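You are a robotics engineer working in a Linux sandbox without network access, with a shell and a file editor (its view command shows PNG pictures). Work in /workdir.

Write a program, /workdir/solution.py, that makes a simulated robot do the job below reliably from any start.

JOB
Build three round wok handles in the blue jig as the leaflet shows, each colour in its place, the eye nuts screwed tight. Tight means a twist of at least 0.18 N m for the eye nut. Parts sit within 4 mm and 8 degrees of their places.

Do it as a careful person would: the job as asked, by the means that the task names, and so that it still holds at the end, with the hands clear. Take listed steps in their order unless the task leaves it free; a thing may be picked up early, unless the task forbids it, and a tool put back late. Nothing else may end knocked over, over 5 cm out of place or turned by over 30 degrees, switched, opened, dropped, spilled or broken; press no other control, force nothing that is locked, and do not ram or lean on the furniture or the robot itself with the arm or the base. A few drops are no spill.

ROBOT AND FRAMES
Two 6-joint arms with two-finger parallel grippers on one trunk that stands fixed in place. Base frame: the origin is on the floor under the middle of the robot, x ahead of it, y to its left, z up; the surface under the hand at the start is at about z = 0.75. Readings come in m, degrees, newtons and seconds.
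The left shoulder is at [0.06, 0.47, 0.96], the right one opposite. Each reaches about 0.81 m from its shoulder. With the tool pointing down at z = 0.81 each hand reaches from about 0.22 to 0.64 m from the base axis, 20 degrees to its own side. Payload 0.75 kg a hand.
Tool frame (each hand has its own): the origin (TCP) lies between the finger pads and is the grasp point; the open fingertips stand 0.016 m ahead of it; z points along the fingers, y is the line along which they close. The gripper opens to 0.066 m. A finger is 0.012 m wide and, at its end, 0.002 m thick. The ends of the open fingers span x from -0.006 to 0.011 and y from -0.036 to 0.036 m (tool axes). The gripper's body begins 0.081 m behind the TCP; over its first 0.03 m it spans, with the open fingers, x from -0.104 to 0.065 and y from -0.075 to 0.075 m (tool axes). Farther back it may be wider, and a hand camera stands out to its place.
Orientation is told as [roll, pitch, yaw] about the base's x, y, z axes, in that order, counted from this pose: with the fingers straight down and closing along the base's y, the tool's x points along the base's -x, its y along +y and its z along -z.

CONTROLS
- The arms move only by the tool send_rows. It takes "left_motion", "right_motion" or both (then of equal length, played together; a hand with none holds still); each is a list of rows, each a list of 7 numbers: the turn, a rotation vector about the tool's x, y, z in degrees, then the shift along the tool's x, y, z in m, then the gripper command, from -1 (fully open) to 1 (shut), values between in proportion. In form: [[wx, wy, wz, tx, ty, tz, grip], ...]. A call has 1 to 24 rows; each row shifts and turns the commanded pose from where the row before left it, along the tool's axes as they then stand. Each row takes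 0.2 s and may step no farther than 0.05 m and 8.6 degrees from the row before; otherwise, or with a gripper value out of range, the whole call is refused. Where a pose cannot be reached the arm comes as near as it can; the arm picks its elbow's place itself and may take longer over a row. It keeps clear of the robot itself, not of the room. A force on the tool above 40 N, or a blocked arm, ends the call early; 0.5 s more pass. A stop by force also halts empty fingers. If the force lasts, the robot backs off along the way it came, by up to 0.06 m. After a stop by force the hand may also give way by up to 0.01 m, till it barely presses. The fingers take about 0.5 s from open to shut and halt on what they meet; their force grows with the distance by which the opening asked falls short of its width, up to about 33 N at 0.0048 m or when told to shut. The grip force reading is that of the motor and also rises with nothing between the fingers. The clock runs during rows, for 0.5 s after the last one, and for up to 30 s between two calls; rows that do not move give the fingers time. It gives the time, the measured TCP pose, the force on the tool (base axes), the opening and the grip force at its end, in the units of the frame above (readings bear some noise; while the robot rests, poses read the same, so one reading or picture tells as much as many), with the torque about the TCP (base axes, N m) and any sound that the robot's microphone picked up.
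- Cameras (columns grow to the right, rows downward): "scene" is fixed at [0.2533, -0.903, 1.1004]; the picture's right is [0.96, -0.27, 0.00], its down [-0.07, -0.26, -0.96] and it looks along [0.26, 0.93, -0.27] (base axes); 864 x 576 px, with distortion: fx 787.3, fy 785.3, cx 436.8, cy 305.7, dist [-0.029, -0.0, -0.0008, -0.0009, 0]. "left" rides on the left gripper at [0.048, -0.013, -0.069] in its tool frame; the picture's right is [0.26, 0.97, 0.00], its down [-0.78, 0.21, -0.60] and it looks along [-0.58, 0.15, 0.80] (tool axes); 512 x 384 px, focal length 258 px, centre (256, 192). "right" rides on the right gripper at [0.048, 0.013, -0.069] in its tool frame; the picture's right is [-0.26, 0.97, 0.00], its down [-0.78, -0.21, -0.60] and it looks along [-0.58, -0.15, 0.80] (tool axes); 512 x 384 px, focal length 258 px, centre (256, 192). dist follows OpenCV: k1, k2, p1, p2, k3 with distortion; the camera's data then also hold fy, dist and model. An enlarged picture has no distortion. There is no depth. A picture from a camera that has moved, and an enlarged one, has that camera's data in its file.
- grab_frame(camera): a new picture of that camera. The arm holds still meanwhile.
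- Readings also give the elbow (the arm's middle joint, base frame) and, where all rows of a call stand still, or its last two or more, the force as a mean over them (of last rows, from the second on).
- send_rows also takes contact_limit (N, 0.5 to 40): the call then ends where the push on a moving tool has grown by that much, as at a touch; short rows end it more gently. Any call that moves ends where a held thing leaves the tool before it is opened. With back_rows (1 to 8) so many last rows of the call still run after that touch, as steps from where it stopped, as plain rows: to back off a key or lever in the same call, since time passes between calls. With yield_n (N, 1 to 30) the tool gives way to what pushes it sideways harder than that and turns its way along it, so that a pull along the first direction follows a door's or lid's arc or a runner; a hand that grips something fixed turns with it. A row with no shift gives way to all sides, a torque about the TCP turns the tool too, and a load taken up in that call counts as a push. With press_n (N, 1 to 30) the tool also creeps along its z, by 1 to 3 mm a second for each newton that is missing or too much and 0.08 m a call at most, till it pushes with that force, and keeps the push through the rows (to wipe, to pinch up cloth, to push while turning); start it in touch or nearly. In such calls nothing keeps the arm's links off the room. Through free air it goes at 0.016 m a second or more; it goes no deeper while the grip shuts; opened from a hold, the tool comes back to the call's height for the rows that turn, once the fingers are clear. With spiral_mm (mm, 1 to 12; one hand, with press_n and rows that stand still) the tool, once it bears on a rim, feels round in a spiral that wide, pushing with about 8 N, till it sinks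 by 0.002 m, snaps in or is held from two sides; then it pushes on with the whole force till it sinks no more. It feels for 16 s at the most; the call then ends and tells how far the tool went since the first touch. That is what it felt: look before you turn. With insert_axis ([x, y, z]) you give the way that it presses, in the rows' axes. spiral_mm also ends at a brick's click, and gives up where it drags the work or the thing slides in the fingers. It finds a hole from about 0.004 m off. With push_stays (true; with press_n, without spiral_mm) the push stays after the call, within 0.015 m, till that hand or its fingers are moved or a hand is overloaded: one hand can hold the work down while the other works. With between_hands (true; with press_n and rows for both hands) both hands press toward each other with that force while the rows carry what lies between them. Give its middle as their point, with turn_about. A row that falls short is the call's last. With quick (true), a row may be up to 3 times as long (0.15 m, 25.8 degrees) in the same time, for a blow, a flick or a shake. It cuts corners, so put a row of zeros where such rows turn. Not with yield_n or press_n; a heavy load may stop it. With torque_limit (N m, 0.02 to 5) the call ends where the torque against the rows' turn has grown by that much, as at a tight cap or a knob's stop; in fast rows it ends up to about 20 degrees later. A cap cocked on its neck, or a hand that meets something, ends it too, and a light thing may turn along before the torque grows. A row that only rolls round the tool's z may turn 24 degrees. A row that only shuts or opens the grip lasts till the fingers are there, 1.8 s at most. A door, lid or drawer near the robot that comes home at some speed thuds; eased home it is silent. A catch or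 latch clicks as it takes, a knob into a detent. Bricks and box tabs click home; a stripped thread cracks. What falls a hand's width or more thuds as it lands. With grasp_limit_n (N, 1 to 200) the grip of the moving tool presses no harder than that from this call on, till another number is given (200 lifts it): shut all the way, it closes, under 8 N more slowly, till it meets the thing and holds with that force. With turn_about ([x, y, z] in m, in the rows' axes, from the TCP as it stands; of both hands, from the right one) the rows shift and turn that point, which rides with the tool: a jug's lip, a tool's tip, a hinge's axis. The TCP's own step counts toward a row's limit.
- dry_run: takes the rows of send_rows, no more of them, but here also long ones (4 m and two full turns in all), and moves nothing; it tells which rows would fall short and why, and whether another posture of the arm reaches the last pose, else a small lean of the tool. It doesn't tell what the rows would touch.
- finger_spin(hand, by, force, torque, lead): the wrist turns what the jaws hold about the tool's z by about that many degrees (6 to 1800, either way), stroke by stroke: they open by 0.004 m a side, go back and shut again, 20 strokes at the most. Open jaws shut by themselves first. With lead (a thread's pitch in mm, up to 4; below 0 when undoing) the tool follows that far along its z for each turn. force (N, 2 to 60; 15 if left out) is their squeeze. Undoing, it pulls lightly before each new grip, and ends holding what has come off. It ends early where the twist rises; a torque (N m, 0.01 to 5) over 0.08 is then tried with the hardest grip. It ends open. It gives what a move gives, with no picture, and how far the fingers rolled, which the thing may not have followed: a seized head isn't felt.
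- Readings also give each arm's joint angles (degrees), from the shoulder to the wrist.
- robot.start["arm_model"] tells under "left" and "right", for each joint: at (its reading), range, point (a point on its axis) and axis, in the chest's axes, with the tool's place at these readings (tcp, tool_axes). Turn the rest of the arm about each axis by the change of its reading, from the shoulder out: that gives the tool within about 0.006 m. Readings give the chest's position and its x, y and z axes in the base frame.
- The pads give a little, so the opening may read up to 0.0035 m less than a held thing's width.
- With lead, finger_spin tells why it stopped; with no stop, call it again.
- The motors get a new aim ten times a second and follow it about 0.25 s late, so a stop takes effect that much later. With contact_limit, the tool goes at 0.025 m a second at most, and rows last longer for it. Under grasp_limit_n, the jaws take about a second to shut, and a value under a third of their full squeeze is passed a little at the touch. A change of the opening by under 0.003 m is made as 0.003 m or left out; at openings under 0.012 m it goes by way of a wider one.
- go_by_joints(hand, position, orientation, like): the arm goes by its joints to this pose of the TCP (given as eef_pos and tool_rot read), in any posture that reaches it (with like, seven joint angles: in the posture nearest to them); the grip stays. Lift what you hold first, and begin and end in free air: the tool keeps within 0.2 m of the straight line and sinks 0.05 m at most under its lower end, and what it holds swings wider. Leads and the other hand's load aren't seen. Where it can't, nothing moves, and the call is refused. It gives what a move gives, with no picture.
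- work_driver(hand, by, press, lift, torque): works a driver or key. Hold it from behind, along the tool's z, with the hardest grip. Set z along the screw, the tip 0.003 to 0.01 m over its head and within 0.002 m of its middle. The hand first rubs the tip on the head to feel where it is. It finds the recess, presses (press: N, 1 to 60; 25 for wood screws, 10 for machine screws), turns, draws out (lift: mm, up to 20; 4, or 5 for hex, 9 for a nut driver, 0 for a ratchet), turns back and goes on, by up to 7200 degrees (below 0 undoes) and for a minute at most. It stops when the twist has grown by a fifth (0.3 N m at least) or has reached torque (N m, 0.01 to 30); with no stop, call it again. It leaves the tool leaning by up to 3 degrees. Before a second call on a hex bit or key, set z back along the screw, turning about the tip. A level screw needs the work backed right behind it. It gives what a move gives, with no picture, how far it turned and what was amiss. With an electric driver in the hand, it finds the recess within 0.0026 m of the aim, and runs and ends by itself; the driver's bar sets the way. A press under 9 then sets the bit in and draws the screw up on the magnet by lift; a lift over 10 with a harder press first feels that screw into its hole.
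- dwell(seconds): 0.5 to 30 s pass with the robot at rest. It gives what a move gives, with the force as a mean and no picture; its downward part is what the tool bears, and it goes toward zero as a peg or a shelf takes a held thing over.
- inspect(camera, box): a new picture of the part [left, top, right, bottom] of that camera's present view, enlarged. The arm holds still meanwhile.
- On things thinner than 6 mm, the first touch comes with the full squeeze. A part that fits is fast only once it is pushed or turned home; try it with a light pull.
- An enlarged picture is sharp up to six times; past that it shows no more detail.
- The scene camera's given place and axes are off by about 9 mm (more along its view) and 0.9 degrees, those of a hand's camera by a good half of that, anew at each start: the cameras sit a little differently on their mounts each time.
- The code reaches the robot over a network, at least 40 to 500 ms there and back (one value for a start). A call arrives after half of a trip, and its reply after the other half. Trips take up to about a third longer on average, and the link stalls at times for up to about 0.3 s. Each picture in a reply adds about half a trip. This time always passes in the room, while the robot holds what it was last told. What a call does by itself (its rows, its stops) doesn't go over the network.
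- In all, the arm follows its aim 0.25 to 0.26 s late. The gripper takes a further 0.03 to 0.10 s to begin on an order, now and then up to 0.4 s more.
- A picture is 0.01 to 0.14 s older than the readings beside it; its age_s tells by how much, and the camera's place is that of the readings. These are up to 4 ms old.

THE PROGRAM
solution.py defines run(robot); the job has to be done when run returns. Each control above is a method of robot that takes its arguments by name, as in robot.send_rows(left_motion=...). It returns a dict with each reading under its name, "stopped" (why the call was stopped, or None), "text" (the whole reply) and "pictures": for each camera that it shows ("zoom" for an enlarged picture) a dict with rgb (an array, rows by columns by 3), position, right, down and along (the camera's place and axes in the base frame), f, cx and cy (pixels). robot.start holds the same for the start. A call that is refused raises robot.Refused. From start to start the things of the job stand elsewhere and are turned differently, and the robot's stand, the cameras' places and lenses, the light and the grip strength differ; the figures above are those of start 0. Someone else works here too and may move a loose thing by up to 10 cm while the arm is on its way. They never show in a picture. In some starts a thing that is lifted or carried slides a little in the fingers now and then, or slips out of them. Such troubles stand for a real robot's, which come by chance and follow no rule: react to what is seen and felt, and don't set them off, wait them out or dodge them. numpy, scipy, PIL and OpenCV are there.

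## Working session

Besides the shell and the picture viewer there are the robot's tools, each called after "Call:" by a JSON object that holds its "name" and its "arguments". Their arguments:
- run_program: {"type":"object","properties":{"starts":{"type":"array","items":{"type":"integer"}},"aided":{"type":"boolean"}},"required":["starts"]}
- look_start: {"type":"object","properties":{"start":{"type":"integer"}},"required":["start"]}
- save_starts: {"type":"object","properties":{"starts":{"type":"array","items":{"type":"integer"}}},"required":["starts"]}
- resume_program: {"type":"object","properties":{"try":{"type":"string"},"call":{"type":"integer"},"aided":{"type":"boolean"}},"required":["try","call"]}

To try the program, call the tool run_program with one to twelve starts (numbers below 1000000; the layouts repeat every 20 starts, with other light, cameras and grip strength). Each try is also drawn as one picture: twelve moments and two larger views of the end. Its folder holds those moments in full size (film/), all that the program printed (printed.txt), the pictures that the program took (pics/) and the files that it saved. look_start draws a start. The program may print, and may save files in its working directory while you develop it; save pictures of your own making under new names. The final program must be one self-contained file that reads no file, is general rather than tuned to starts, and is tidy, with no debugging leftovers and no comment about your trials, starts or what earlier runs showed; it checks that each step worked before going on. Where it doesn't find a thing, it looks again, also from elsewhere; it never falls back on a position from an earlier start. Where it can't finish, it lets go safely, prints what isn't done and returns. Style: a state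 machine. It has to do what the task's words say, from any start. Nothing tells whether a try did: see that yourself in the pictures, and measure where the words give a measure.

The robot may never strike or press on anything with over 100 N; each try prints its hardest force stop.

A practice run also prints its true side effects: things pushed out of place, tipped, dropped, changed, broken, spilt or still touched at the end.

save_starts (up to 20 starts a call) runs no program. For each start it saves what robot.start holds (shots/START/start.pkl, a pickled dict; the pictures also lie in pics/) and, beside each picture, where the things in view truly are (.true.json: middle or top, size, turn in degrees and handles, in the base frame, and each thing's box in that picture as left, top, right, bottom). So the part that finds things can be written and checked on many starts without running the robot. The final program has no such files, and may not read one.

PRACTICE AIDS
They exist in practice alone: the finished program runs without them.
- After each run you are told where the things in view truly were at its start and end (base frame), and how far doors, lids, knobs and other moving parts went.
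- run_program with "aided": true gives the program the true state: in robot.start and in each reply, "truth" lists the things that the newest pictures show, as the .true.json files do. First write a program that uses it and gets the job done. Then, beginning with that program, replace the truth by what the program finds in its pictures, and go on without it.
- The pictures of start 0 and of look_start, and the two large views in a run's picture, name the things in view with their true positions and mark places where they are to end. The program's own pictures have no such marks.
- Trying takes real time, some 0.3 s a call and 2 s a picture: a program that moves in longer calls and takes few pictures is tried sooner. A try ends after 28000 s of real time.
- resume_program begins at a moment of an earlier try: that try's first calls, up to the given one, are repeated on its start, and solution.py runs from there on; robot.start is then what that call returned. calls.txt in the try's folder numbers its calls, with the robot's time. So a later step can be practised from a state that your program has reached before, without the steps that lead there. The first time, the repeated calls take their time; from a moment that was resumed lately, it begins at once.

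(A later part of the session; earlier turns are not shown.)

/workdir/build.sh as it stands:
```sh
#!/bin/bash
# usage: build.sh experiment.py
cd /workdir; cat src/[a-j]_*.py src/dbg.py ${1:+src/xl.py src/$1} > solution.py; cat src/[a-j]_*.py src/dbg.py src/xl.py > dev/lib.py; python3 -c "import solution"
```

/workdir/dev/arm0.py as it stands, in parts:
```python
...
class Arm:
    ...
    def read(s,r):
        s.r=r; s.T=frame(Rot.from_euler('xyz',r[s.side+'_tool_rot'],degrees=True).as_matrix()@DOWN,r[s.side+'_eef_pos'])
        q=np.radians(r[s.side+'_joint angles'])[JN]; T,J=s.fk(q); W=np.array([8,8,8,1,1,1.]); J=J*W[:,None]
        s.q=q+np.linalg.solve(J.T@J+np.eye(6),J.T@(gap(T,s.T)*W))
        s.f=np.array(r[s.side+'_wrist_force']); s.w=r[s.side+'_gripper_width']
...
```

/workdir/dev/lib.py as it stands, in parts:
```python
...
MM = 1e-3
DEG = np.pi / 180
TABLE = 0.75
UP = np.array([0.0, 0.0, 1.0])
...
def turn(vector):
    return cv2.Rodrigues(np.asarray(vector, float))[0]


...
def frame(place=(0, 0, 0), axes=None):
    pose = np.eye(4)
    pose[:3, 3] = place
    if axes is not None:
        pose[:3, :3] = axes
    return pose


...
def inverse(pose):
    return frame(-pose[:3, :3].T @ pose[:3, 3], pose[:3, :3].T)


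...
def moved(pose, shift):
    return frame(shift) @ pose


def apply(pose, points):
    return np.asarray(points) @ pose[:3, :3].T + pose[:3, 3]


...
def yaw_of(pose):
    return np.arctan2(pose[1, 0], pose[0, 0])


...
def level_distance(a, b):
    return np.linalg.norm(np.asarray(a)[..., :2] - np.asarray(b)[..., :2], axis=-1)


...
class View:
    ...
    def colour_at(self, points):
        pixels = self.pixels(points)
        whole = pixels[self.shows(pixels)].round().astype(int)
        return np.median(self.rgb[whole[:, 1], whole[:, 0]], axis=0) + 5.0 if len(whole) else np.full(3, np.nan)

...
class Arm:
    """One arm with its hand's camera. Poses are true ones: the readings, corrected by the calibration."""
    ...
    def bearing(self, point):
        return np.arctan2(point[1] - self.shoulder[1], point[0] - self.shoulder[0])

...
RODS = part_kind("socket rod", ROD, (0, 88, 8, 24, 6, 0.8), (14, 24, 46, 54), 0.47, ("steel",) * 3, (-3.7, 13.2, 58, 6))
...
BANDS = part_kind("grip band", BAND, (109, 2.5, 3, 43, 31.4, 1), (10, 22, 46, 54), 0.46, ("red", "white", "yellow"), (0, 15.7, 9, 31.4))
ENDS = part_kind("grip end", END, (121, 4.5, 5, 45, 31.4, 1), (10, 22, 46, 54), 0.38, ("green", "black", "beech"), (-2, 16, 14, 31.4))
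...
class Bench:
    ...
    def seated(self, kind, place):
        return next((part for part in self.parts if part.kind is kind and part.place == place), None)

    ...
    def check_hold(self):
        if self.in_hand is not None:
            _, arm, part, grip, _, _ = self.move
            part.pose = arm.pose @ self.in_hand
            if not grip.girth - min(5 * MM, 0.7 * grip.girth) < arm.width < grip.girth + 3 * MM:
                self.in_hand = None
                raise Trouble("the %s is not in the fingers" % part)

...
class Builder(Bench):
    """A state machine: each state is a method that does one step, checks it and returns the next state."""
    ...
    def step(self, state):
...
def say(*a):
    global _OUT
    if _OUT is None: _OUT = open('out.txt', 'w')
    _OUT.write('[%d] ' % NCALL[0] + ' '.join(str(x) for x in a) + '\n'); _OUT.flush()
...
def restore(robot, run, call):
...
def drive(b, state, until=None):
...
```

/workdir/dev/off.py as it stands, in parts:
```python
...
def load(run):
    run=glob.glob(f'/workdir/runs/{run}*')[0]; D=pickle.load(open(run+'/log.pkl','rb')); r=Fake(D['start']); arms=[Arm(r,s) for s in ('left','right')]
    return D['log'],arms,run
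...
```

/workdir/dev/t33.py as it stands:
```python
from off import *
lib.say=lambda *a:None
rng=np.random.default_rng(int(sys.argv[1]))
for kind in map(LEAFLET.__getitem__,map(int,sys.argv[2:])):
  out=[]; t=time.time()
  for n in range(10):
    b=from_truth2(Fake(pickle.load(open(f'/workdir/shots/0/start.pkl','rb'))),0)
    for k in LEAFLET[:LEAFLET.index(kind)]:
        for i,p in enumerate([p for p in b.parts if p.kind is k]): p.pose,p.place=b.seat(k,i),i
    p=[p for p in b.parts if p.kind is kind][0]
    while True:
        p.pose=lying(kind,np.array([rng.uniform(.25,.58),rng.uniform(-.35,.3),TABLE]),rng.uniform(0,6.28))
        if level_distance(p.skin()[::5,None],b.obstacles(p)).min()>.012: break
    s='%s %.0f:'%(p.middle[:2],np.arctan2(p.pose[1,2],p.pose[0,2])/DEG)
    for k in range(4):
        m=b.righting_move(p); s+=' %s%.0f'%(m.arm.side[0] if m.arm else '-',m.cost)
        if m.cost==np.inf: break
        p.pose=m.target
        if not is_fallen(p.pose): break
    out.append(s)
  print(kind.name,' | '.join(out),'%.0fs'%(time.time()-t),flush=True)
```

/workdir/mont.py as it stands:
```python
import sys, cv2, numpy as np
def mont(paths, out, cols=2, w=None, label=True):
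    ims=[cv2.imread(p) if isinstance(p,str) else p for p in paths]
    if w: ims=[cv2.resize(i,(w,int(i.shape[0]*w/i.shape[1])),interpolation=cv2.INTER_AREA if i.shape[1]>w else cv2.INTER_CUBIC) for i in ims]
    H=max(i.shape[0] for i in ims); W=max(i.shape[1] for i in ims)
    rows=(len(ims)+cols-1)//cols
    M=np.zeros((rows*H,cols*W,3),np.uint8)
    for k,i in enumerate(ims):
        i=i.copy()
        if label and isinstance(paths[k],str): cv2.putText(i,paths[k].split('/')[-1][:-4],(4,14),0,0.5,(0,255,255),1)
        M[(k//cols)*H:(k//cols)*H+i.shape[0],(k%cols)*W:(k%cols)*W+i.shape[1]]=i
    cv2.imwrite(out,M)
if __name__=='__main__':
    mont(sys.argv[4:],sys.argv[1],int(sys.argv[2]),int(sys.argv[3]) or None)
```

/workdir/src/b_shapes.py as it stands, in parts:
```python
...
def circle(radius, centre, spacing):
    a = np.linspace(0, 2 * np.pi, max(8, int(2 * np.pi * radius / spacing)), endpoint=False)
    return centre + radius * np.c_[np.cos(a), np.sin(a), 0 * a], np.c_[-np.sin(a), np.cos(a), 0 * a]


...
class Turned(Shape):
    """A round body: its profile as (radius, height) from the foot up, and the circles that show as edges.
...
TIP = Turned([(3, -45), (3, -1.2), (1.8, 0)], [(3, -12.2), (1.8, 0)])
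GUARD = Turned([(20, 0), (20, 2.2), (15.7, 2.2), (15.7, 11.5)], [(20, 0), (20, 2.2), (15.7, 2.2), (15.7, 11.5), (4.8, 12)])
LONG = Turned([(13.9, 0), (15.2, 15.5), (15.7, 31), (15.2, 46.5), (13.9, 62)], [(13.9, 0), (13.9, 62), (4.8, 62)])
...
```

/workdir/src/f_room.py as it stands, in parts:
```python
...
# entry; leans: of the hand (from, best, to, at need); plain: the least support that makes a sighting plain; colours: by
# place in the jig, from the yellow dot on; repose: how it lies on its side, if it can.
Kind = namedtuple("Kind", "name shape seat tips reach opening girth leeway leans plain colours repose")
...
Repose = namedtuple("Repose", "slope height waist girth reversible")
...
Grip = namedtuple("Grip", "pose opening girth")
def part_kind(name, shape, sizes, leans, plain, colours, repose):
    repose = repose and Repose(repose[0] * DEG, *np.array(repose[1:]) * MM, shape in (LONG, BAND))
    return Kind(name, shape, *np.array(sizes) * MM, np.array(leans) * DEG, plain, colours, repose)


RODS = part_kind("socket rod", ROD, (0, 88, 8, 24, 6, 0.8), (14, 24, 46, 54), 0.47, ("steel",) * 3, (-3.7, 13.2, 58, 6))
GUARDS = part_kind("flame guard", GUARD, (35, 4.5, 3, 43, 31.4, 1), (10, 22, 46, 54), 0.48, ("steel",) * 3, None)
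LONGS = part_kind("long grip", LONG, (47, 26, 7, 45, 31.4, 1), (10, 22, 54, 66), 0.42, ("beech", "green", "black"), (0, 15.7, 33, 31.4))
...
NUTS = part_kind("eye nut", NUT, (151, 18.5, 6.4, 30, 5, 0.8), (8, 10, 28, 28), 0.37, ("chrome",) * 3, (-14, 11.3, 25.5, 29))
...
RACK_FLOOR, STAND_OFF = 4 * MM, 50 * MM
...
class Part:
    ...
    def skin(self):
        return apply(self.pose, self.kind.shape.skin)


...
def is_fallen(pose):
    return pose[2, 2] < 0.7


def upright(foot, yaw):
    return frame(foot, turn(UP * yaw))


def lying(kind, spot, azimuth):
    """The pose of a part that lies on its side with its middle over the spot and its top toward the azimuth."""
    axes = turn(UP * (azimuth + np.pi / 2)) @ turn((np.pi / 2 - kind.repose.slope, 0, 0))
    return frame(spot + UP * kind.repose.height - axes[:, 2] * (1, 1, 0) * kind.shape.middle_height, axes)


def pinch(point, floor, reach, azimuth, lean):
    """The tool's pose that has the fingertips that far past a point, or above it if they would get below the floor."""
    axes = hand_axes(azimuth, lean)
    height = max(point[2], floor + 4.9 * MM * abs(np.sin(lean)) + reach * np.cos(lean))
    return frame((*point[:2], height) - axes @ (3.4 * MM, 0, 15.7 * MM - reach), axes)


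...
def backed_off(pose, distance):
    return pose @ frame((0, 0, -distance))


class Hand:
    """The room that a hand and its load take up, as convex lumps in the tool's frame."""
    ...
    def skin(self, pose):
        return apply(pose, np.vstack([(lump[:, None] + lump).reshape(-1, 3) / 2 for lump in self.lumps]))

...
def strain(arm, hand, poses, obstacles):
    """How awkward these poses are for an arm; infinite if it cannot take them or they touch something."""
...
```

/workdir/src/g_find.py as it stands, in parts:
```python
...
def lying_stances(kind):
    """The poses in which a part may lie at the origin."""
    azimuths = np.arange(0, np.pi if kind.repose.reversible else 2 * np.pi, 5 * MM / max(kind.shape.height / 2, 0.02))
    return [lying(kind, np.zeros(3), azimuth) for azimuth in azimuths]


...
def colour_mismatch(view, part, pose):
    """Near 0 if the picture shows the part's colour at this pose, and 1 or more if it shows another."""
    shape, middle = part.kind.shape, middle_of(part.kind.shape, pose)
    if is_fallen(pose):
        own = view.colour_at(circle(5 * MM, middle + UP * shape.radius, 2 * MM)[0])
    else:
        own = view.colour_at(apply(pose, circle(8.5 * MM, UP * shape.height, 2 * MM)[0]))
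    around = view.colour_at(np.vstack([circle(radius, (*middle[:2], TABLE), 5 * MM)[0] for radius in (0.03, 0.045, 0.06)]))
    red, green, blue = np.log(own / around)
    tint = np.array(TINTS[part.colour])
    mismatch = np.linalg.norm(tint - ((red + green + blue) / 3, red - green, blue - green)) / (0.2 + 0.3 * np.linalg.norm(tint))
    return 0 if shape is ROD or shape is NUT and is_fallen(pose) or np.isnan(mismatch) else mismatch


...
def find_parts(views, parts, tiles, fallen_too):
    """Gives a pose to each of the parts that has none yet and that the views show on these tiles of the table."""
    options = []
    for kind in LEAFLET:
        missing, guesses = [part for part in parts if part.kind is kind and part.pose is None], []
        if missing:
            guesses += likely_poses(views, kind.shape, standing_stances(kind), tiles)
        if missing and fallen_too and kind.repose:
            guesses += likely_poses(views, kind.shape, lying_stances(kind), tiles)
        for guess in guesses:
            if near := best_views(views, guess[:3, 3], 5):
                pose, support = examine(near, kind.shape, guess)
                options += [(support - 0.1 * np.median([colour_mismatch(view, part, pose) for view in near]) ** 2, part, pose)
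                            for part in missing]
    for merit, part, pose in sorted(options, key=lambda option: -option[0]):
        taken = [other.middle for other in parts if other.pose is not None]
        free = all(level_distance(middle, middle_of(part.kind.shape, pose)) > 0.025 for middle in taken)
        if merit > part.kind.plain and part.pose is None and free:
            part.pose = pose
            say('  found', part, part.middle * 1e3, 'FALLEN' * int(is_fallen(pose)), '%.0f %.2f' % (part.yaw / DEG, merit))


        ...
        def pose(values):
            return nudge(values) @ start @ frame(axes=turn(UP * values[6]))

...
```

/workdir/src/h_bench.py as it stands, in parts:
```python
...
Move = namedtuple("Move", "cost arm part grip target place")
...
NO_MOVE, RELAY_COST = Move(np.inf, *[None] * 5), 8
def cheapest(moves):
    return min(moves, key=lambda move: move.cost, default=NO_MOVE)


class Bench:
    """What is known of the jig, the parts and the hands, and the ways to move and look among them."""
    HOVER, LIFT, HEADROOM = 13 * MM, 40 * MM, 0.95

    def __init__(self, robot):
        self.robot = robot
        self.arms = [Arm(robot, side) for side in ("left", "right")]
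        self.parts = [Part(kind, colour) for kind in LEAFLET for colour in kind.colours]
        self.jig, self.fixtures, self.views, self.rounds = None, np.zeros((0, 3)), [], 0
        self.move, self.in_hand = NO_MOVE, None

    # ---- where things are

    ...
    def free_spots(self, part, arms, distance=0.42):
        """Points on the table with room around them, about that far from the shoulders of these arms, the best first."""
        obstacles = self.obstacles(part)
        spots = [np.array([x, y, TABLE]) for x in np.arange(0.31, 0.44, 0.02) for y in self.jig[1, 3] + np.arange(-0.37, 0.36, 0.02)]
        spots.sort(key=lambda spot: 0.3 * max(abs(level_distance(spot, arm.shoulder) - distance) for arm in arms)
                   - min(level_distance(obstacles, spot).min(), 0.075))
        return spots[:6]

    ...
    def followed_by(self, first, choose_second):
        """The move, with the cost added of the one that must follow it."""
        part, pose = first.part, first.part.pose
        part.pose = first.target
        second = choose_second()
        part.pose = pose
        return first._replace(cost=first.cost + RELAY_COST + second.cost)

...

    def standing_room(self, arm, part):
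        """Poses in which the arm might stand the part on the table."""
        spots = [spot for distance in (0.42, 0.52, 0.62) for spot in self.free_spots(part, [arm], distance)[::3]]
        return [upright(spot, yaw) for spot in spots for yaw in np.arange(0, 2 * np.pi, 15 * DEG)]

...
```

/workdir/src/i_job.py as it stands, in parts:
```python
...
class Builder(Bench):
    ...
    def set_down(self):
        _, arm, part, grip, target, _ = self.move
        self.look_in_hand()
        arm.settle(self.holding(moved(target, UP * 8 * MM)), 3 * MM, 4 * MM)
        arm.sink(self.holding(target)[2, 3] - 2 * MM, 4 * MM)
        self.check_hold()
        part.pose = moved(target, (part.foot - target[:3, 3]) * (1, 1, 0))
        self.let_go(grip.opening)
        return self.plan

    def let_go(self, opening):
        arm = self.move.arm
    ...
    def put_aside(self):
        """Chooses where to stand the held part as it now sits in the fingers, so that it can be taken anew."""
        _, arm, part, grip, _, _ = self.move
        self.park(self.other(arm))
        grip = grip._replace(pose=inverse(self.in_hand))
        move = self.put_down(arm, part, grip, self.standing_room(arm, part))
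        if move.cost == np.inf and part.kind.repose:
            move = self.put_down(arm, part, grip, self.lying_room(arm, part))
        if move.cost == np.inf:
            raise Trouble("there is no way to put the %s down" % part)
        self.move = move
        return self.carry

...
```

View /workdir/v/a.png

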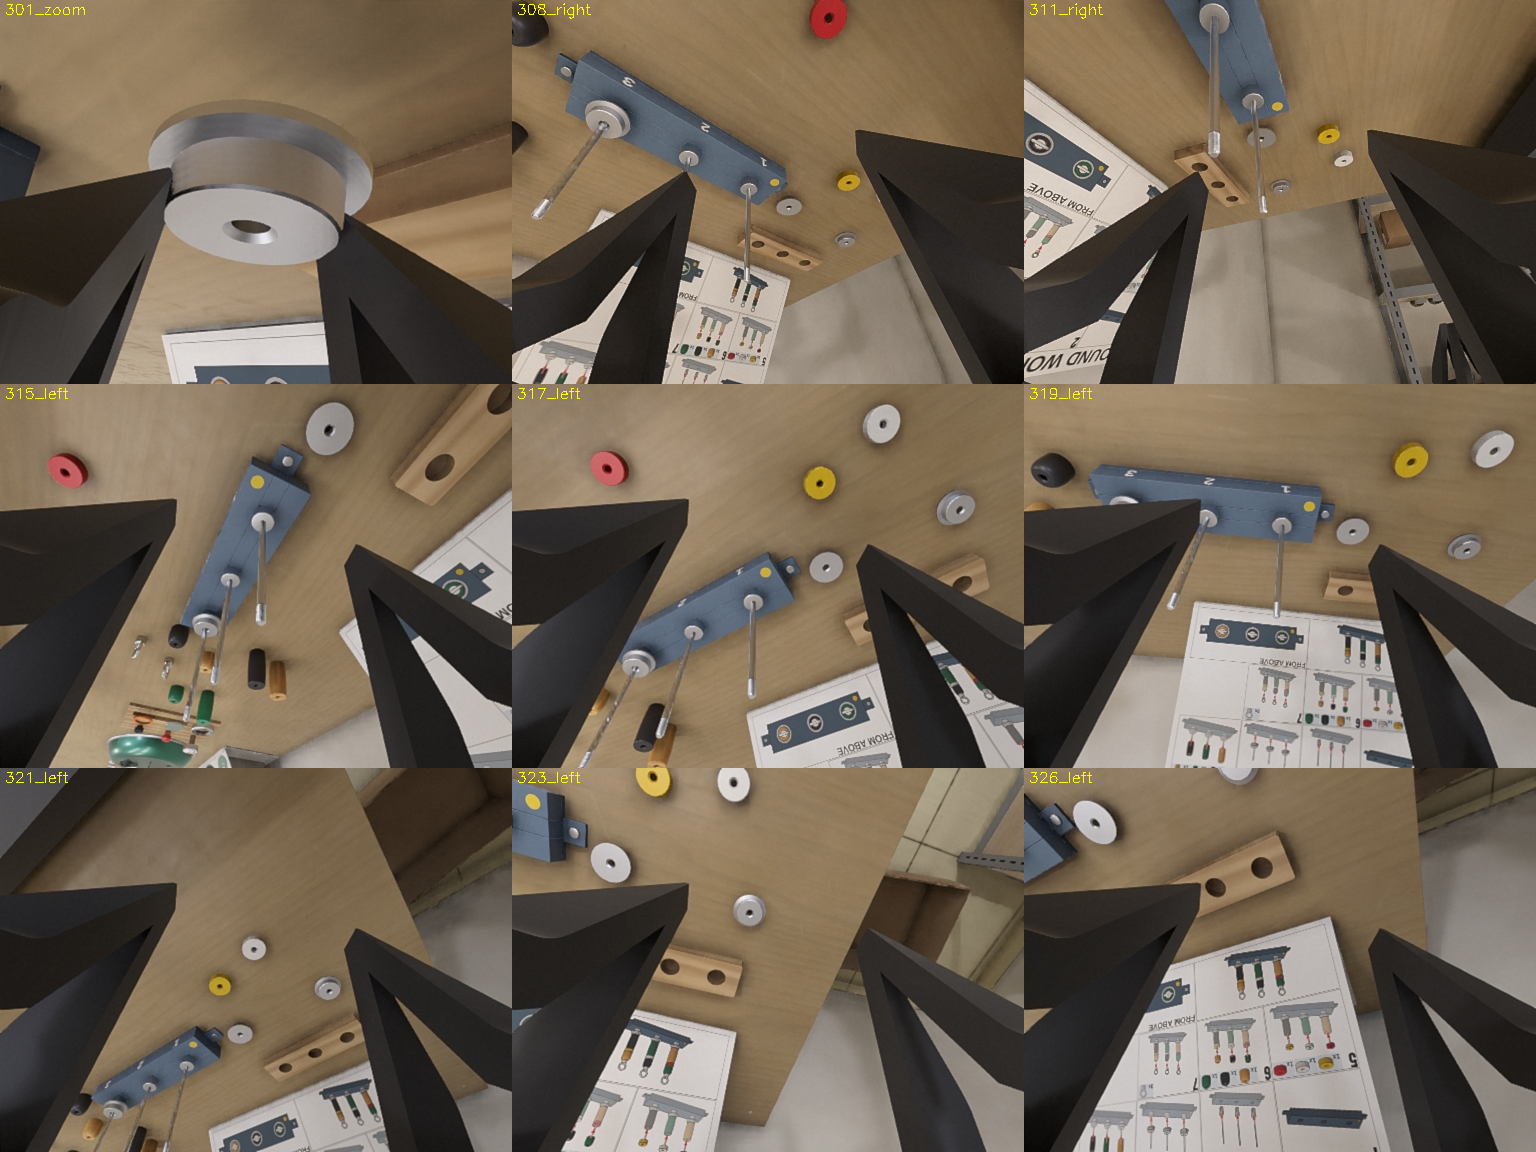

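```bash
cd /workdir && python3 - <<'E'
def sub(p,*pairs):
    s=open(p).read()
    for a,b in pairs:
        assert s.count(a)==1,(p,a,s.count(a)); s=s.replace(a,b)
    open(p,'w').write(s)
sub('src/b_shapes.py',('''GUARD = Turned([(20, 0), (20, 2.2), (15.7, 2.2), (15.7, 11.5)], [(20, 0), (20, 2.2), (15.7, 2.2), (15.7, 11.5), (4.8, 12)])''',
'''GUARD = Turned([(20, 0), (20, 2.2), (15.7, 2.2), (15.7, 11.5)], [(4.8, 0), (20, 0), (20, 2.2), (15.7, 2.2), (15.7, 11.5), (4.8, 12)])'''))
sub('src/f_room.py',('''0.48, ("steel",) * 3, None)''','''0.48, ("steel",) * 3, (-90, 12, 1.1, 40))'''),
('''repose: how it lies on its side, if it can.''','''repose: how it lies when it has fallen over.'''),
('''repose = repose and Repose(''','''repose = Repose('''),
('''"""The pose of a part that lies on its side with its middle over the spot and its top toward the azimuth."""''','''"""The pose of a fallen part with its middle over the spot and its top toward the azimuth."""'''))
sub('src/g_find.py',('''    return [lying(kind, np.zeros(3), azimuth) for azimuth in azimuths]''','''    return [lying(kind, np.zeros(3), azimuth) for azimuth in ([0] if kind is GUARDS else azimuths)]'''),
('''if missing and fallen_too and kind.repose:''','''if missing and fallen_too:'''),
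('''    if is_fallen(pose):
        own = view.colour_at(circle(5 * MM, middle + UP * shape.radius, 2 * MM)[0])
    else:
        own = view.colour_at(apply(pose, circle(8.5 * MM, UP * shape.height, 2 * MM)[0]))
''','''    if abs(pose[2, 2]) < 0.7:
        own = view.colour_at(circle(5 * MM, middle + UP * shape.radius, 2 * MM)[0])
    else:
        own = view.colour_at(apply(pose, circle(8.5 * MM, UP * shape.height * (pose[2, 2] > 0), 2 * MM)[0]))
'''))
s=open('src/h_bench.py').read()
a=s.index('    def standing_room(')
s=s[:a]+'''    def standing_room(self, arm, part, grip):
        """Poses in which the arm might stand the part on the table.

        No hand can turn a guard right over, so one that is held upside down is let go where it tips onto its flange."""
        spots = [spot for distance in (0.42, 0.52, 0.62) for spot in self.free_spots(part, [arm], distance)[::3]]
        poses = [upright(spot, yaw) for spot in spots for yaw in np.arange(0, 2 * np.pi, 15 * DEG)]
        if part.kind is GUARDS and grip.pose[2, 2] > 0:
            return [pose @ frame(UP * self.TIPPING_HEIGHT, turn(grip.pose[:3, 1] * way * self.TIPPING)) for pose in poses for way in (-1, 1)]
        return poses

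    def lying_room(self, arm, part, grip):
        """Poses in which the arm might lay the part on the table."""
        swings = np.arange(-180, 180, 30) if part.kind is GUARDS else (-60, -30, 0, 30, 60)
        return [lying(part.kind, spot, arm.bearing(spot) + swing * DEG) for spot in self.free_spots(part, [arm], 0.38)[::5] for swing in swings]

    def put_down(self, arm, part, grip, room):
        """The best of the moves that put the part, held with that grip, down in one of the poses that room gives."""
        hand, obstacles, moves = Hand(arm, grip.opening), self.obstacles(part), []
        for target in room(arm, part, grip):
            tool = target @ grip.pose
            cost = strain(arm, hand, [tool, moved(tool, UP * 25 * MM), backed_off(tool, STAND_OFF)], obstacles)
            if cost < np.inf and level_distance(apply(target, part.kind.shape.skin[::7])[:, None], obstacles).min() > 15 * MM:
                moves.append(Move(cost, arm, part, grip, target, None))
        return cheapest(moves)

    def shift_fallen(self, part, ways, room):
        """The best move of a fallen part into that room. A way to take it is the hand's lean and its swing from the part's axis."""
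        repose, obstacles, moves = part.kind.repose, self.obstacles(part), []
        waist, azimuth = apply(part.pose, UP * repose.waist), yaw_of(part.pose) - np.pi / 2
        opening = repose.girth + 13 * MM
        for arm in self.arms:
            hand, options = Hand(arm, opening), []
            for lean, swing in ways:
                tool = pinch(waist, TABLE + 0.5 * MM, 6 * MM, azimuth + swing * DEG, lean * DEG)
                cost = strain(arm, hand, [tool, moved(tool, UP * self.LIFT), backed_off(tool, STAND_OFF)], obstacles)
                options.append((cost + abs(lean) / 60, tool))
            for cost, tool in sorted(options, key=lambda option: option[0])[:4]:
                if cost < np.inf:
                    move = self.put_down(arm, part, Grip(inverse(part.pose) @ tool, opening, repose.girth), room)
                    moves.append(move._replace(cost=move.cost + cost))
        return cheapest(moves)

    def righting_move(self, part):
        """The move that stands a fallen part up, or that first lays it where this is easier."""
        swings = range(0, 360, 15) if part.kind is GUARDS else (0, 180)
        steep = [(sign * lean, swing) for lean in (43, 46, 49) for sign, swing in ((-1, 0), (1, 180))]

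        def stand_up():
            return self.shift_fallen(part, [(-46, swing) for swing in swings] if part.kind is GUARDS else steep, self.standing_room)

        best = stand_up()
        if part.kind.repose.reversible:
            pose, part.pose = part.pose, part.pose @ frame(UP * part.kind.shape.height, turn((0, np.pi, 0)))
            other = stand_up()
            best, part.pose = (other, part.pose) if other.cost < best.cost else (best, pose)
        if best.cost > 2 * RELAY_COST:
            first = self.shift_fallen(part, list(product((-30, -15, 0, 15, 30, 42), swings)), self.lying_room)
            if first.cost < np.inf:
                best = cheapest([best, self.followed_by(first, stand_up)])
        return best
'''
s=s.replace("    HOVER, LIFT, HEADROOM = 13 * MM, 40 * MM, 0.95\n","    HOVER, LIFT, HEADROOM = 13 * MM, 40 * MM, 0.95\n    TIPPING, TIPPING_HEIGHT = 64 * DEG, 44 * MM\n")
open('src/h_bench.py','w').write(s)
sub('src/i_job.py',('''        move = self.put_down(arm, part, grip, self.standing_room(arm, part))
        if move.cost == np.inf and part.kind.repose:
            move = self.put_down(arm, part, grip, self.lying_room(arm, part))
''','''        move = self.put_down(arm, part, grip, self.standing_room)
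        if move.cost == np.inf:
            move = self.put_down(arm, part, grip, self.lying_room)
'''),('''        self.let_go(grip.opening)
        return self.plan

    def let_go''','''        self.let_go(grip.opening)
        return self.search_nearby if part.kind is GUARDS and abs(target[2, 2]) < 0.9 else self.plan

    def let_go'''))
E
./build.sh x9.py; cd dev; python3 - <<'E'
from off import *
for k in (LONGS,NUTS,GUARDS):
    T=lying(k,np.zeros(3),0.7); print(np.arctan2(T[1,2],T[0,2]), yaw_of(T)-np.pi/2, T[:3,2], T[:3,3])
    T=T@frame(UP*k.shape.height, turn((0,np.pi,0))); print('  rev',np.arctan2(T[1,2],T[0,2]), yaw_of(T)-np.pi/2)
E
timeout 500 python3 t33.py 1 1 | cut -c1-600
```

```text
0.7000000000000001 0.7000000000000002 [0.76 0.64 0.  ] [-0.02 -0.02  0.02]
  rev -2.4415926535897934 -2.4415926535897934
0.7000000000000002 0.7000000000000002 [ 0.74  0.63 -0.24] [-0.01 -0.01  0.01]
  rev -2.4415926535897934 -2.4415926535897934
0.7000000000000001 0.7000000000000002 [ 0.  0. -1.] [-0.   -0.    0.01]
  rev 3.056194490192345 -2.441592653589793
flame guard [0.42 0.27] 52: l6 l2 | [0.26 0.14] -166: l5 l2 | [ 0.32 -0.18] -90: r10 r2 r3 r3 | [ 0.34 -0.03] -7: r12 r2 r2 r2 | [0.57 0.12] -165: l24 l5 l2 | [ 0.26 -0.01] 165: l8 l2 | [0.27 0.07] -53: l7 l2 | [ 0.42 -0.02] -89: l11 l2 | [0.3  0.18] -114: l5 l2 | [ 0.51 -0.23] -71: r17 r9 r2 r2 36s
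```

```bash
cd /workdir && cat > src/x14.py <<'E'
def run2(robot):
    b, state = restore(robot, '031_start86', 267)
    for k in range(60):
        say(state.__name__); state = b.step(state)
        if state.__name__ == 'approach': m = b.move; tool = m.part.pose @ m.grip.pose; t2 = m.target @ m.grip.pose; say(m.arm.side, m.part, m.place, m.cost, 'pick', tool[:3, 2], 'put', t2[:3, 2], m.target[:3, 3], m.target[:3, 2])
        if all(b.seated(GUARDS, p) for p in range(3)) and state.__name__ == 'plan' or state.__name__ == 'report': break
E
./build.sh x14.py; python3 - <<'E'
import pickle; print([(k,v['state']) for k,v in pickle.load(open('/workdir/runs/031_start86/states.pkl','rb')).items() if 255<k<285])
E
```

```text
[(256, 'grasp'), (263, 'carry'), (264, 'recover'), (267, 'search_nearby'), (280, 'search_everywhere')]
```

Call:
{"name": "resume_program", "arguments": {"try": "031_start86", "call": 267, "aided": true}}

```text
start 86: the program ran to its end; ended at 840 s after 112 calls; force stops 0; side effects: none; picture: runs/032_start86/film.png
truly, at the start (base frame, m): socket rod middle [0.623, 0.285, 0.834], turned -90.0 degrees; flame guard middle [0.529, 0.305, 0.756], turned -75.0 degrees; beech long grip middle [0.665, -0.222, 0.781], turned -103.0 degrees; red grip band middle [0.586, 0.046, 0.756], turned -58.0 degrees; green grip end middle [0.521, -0.405, 0.765], turned -106.0 degrees; socket rod middle [0.623, 0.225, 0.834], turned -90.0 degrees; flame guard middle [0.418, 0.096, 0.756], turned -96.0 degrees; green long grip middle [0.586, -0.394, 0.781], turned -117.0 degrees; white grip band middle [0.406, 0.255, 0.756], turned -74.0 degrees; black grip end middle [0.474, -0.203, 0.765], turned -66.0 degrees; socket rod middle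 [0.623, 0.165, 0.834], turned -90.0 degrees; flame guard middle [0.543, 0.19, 0.756], turned -56.0 degrees; black long grip middle [0.616, -0.204, 0.781], turned -93.0 degrees; yellow grip band middle [0.425, 0.18, 0.756], turned -104.0 degrees; beech grip end middle [0.54, -0.255, 0.765], turned -59.0 degrees; eye nut middle [0.379, -0.173, 0.77], turned -129.0 degrees
truly, at the end (base frame, m): socket rod middle [0.498, -0.115, 0.836], turned -90.0 degrees; flame guard middle [0.498, 0.054, 0.797], turned -116.0 degrees; beech long grip middle [0.665, -0.222, 0.781], turned -103.0 degrees; red grip band middle [0.306, 0.003, 0.756], turned -111.0 degrees; green grip end middle [0.521, -0.405, 0.765], turned -106.0 degrees; socket rod middle [0.498, -0.03, 0.836], turned -90.0 degrees; flame guard middle [0.498, -0.115, 0.797], turned -114.0 degrees; green long grip middle [0.586, -0.394, 0.781], turned -117.0 degrees; white grip band middle [0.406, 0.255, 0.756], turned -74.0 degrees; black grip end middle [0.474, -0.203, 0.765], turned -66.0 degrees; socket rod middle [0.498, 0.055, 0.836], turned -90.0 degrees; flame guard middle [0.498, -0.03, 0.797], turned -16.0 degrees; black long grip middle [0.616, -0.204, 0.781], turned -93.0 degrees; yellow grip band middle [0.425, 0.18, 0.756], turned -104.0 degrees; beech grip end middle [0.54, -0.255, 0.765], turned -59.0 degrees; eye nut middle [0.379, -0.173, 0.77], turned -129.0 degrees
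The steel flame guard is at place 2.
The steel flame guard is at place 1.
```

```bash
cd /workdir/runs/032_start86 && cut -c1-190 out.txt | grep -v miss | head -52; cd /workdir; python3 mont.py v/a.png 4 380 $(ls runs/032_start86/*.jpg | head -12)
```

```text
[267] search_nearby
[280]   found steel flame guard [519.13 151.59 756.  ] FALLEN 90 0.75
[280]   truth [([0.517, 0.146, 0.756], -18.0, 180, [0.75, 0.762])]
[280] plan
[280] left steel flame guard None 14.511916790747023 pick [ 0.07 -0.25 -0.97] put [ 0.22 -0.14 -0.97] [0.31 0.19 0.76] [ 0.  0. -1.]
[280] approach
[283]   standing [-0.22  0.22 -0.15 -0.  ] 0.82 [([0.517, 0.146, 0.756], -18.0, 180, [0.75, 0.762])]
[283] grasp
[287]   grip off [ 0.41 -0.34 -0.29] 0.0387
[289]   in hand [ 0.45 -0.07 -0.01] [-0.22 -0.28  0.05] 0.76 0.0387 [([0.515, 0.148, 0.791], -18.0, 180, [0.785, 0.797])]
[289] carry
[292] set_down
[293]   in hand [0.05 0.03 0.06] [-0.11  0.01  0.03] 0.77 0.0387 [([0.309, 0.182, 0.769], 23.0, 180, [0.763, 0.775])]
[298] plan
[298] left steel flame guard None 5.529124738557158 pick [-0.72  0.05 -0.69] put [-0.47 -0.81 -0.34] [0.33 0.15 0.79] [-0.45 -0.78  0.44]
[298] approach
[300]   standing [ 0.72  0.33  0.18 -0.  ] 0.77 [([0.306, 0.184, 0.756], 24.0, 180, [0.75, 0.762])]
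[300] grasp
[306]   grip off [ 1.54 -0.3   0.78] 0.0383
[308]   in hand [0.19 0.01 0.2 ] [-0.01  0.1   0.  ] 0.79 0.0383 [([0.306, 0.183, 0.793], 24.0, 180, [0.787, 0.799])]
[308] carry
[311] set_down
[312]   in hand [ 0.05 -0.01  0.26] [ 0.07 -0.62  0.07] 0.75 0.0381 [([0.326, 0.135, 0.811], 8.0, 64, [0.784, 0.838])]
[316] search_nearby
[330]   found steel flame guard [332.44 162.44 756.  ]  -0 0.69
[330]   truth [([0.33, 0.159, 0.756], 37.0, 0, [0.75, 0.762])]
[330] plan
[330] right steel flame guard 1 3.162514266586713 pick [ 0.26  0.61 -0.74] put [ 0.65  0.18 -0.74] [ 0.5  -0.02  0.79] [0. 0. 1.]
[330] approach
[335]   standing [ 0.83  0.95 -0.14 -0.  ] 0.72 [([0.33, 0.159, 0.756], 37.0, 0, [0.75, 0.762])]
[335] grasp
[339]   grip off [-0.44  0.51  0.26] 0.0297
[341]   in hand [ 0.73 -0.18 -1.3 ] [ 0.53 -0.06 -0.53] 0.72 0.0297 [([0.33, 0.158, 0.788], 36.0, 1, [0.781, 0.794])]
[341] carry
[343] post_watcher
[343] align
[344]   in hand [ 0.12  0.01 -0.01] [ 0.    0.06 -0.01] 0.68 0.0297 [([0.5, -0.031, 0.932], -16.0, 1, [0.926, 0.938])]
[346]   measure [ 2.4  -1.39] bias [ 0.86 -0.53] tilt [0.95 0.04] [1.01 0.1 ] spin [-0.  0.] sup [0.64 0.79 0.68 0.66] det 1.00
[347] insert
[348]   entered True -9.6 [([0.498, -0.031, 0.911], -15.0, 2, [0.904, 0.918])]
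[348]   deeper 72 fall 43
[351] verify
[352]   verify [0.36 0.78 0.94] 0.53 [([0.498, -0.03, 0.797], -16.0, 0, [0.791, 0.803])]
[352] plan
[352] left steel flame guard 0 0.21963604402462777 pick [ 0.42 -0.14 -0.9 ] put [ 0.23 -0.37 -0.9 ] [0.5  0.06 0.79] [0. 0. 1.]
[352] approach
[356]   standing [-1.27 -0.07 -0.31 -0.  ] 0.67 [([0.529, 0.305, 0.756], -75.0, 0, [0.75, 0.762])]
[356] grasp
[361]   grip off [-0.05 -0.7  -0.11] 0.0304
[363]   in hand [-0.4   0.05  0.08] [ 0.02 -0.81 -0.02] 0.72 0.0304 [([0.528, 0.305, 0.794], -75.0, 0, [0.788, 0.8])]
[363] carry
[365] post_watcher
```

```bash
cd /workdir/runs && ls -d 0[23]*/ | cut -d_ -f1 | uniq -c | tr '\n' ' '; echo; for f in 02[2-7]*/out.txt 03[01]*/out.txt; do grep -H -E 'TROUBLE.*(not in the fingers|slid)' $f | head -3 | sed 's/\/out.txt:/ /; s/TROUBLE //; s/in the fingers//' ; done | cut -c1-90; grep -h -E 'TROUBLE' 02[5-7]*/out.txt 03[01]*/out.txt | sed 's/^\[[0-9]*\] TROUBLE //; s/the [a-z]* //' | sort | uniq -c | sort -rn | head -20
```

```text
      1 020       4 021       2 022       1 023      12 024       1 025      12 026      12 027       8 028      12 029       2 030       4 031       1 032 
024_start15 [319] carry the black long grip is not 
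024_start19 [268] grasp the steel flame guard is not 
024_start21 [282] grasp the steel flame guard is not 
026_start40 [284] grasp the steel flame guard is not 
026_start40 [305] grasp the steel flame guard is not 
026_start40 [325] grasp the steel flame guard is not 
026_start43 [269] grasp the steel flame guard is not 
026_start43 [292] grasp the steel flame guard is not 
026_start43 [313] grasp the steel flame guard is not 
026_start44 [372] grasp the black long grip has slid 
026_start48 [277] grasp the steel flame guard is not 
026_start48 [299] grasp the steel flame guard is not 
026_start48 [417] grasp the beech long grip is not 
027_start55 [430] grasp the red grip band is not 
027_start57 [322] grasp the steel flame guard is not 
027_start70 [106] carry the steel flame guard is not 
031_start86 [264] carry the steel flame guard is not 
     16 grasp flame guard is not in the fingers
     15 plan grip end is out of both hands' reach
     15 plan eye nut is out of both hands' reach
     14 plan flame guard is out of both hands' reach
     10 recover there is no free way for hand
      8 approach eye nut is not where it was
      3 approach socket rod is not where it was
      3 approach grip band is not where it was
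      2 carry flame guard is not in the fingers
      2 approach flame guard is not where it was
      1 wind_back eye nut does not get tight
      1 grasp long grip is not in the fingers
      1 grasp long grip has slid in the fingers
      1 grasp grip band is not in the fingers
      1 grasp eye nut is not in the fingers
      1 approach there is no free way for hand
      1 approach grip end is not where it was
```

```bash
cd /workdir && cat > src/x13.py <<'E'
def run2(robot):
    """Recovery practice: the jaws are opened on purpose during some carries."""
    b = Builder(robot); rng = np.random.default_rng(int(np.asarray(robot.start['pictures']['left']['rgb']).sum())); st = dict(n=None, drops=0)
    send, grasp = Arm.send, Builder.grasp
    def send2(arm, rows, **o):
        if st['n'] is not None and b.in_hand is not None and arm is b.move.arm and arm.grip == 1:
            if st['n'] < len(rows):
                n = st['n']; wide = float(np.clip(1 - 2 * (arm.width + 7 * MM) / .066, -1, 1)); z = [0] * 6
                rows = rows[:n] + [rows[n][:6] + [wide], z + [wide], z + [1.], z + [1.], z + [1.]]
                say('DROP', b.move.part, 'row', st['n'], 'of', len(rows), arm.pose[:3, 3]); st['n'] = None; st['drops'] += 1
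                send(arm, rows); return 'dropped'
            else: st['n'] -= len(rows)
        return send(arm, rows, **o)
    def grasp2(self):
        self.troubles = min(self.troubles, 9); st['n'] = None
        p = {RODS.name: 0, GUARDS.name: .3, LONGS.name: .4, BANDS.name: .25, ENDS.name: .3, NUTS.name: .4}[self.move.part.kind.name]
        if not is_fallen(self.move.part.pose) and rng.random() < p: st['n'] = int(rng.integers(4, 26))
        return grasp(self)
    grasp2.__name__ = 'grasp'; Arm.send, Builder.grasp = send2, grasp2; Builder.MOST_TROUBLES = 13; Builder.MOST_SEARCHES = 2
    drive(b, b.study_fingers); say('end', b.arms[0].reply['clock'], time.process_time())
E
./build.sh x13.py; cat dev/drops.py; rm -rf src_bak7; cp -r src src_bak7
```

```text
from off import *
import re
for d in sorted(glob.glob(f'/workdir/runs/{sys.argv[1]}*')):
    L=open(d+'/out.txt').read().split('\n'); print(d[-7:])
    for i,l in enumerate(L):
        if 'DROP' in l:
            j=next((k for k in range(i+1,len(L)) if ' truth ' in L[k]),None)
            f=[m.split('found')[1].split('[')[1].replace(']','') for m in L[i:j] if 'found' in m] if j else ''
            t=L[j].split('truth')[1] if j else ''
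            print(' ',l.replace('DROP','').replace('steel ','').replace('chrome ','')[:38].split(' row')[0], l[l.rindex('['):][:19], '|', re.sub(r'[\[\]()]','',t),'|',re.sub(' +',' ',f[0]) if f else 'NOT FOUND')
```

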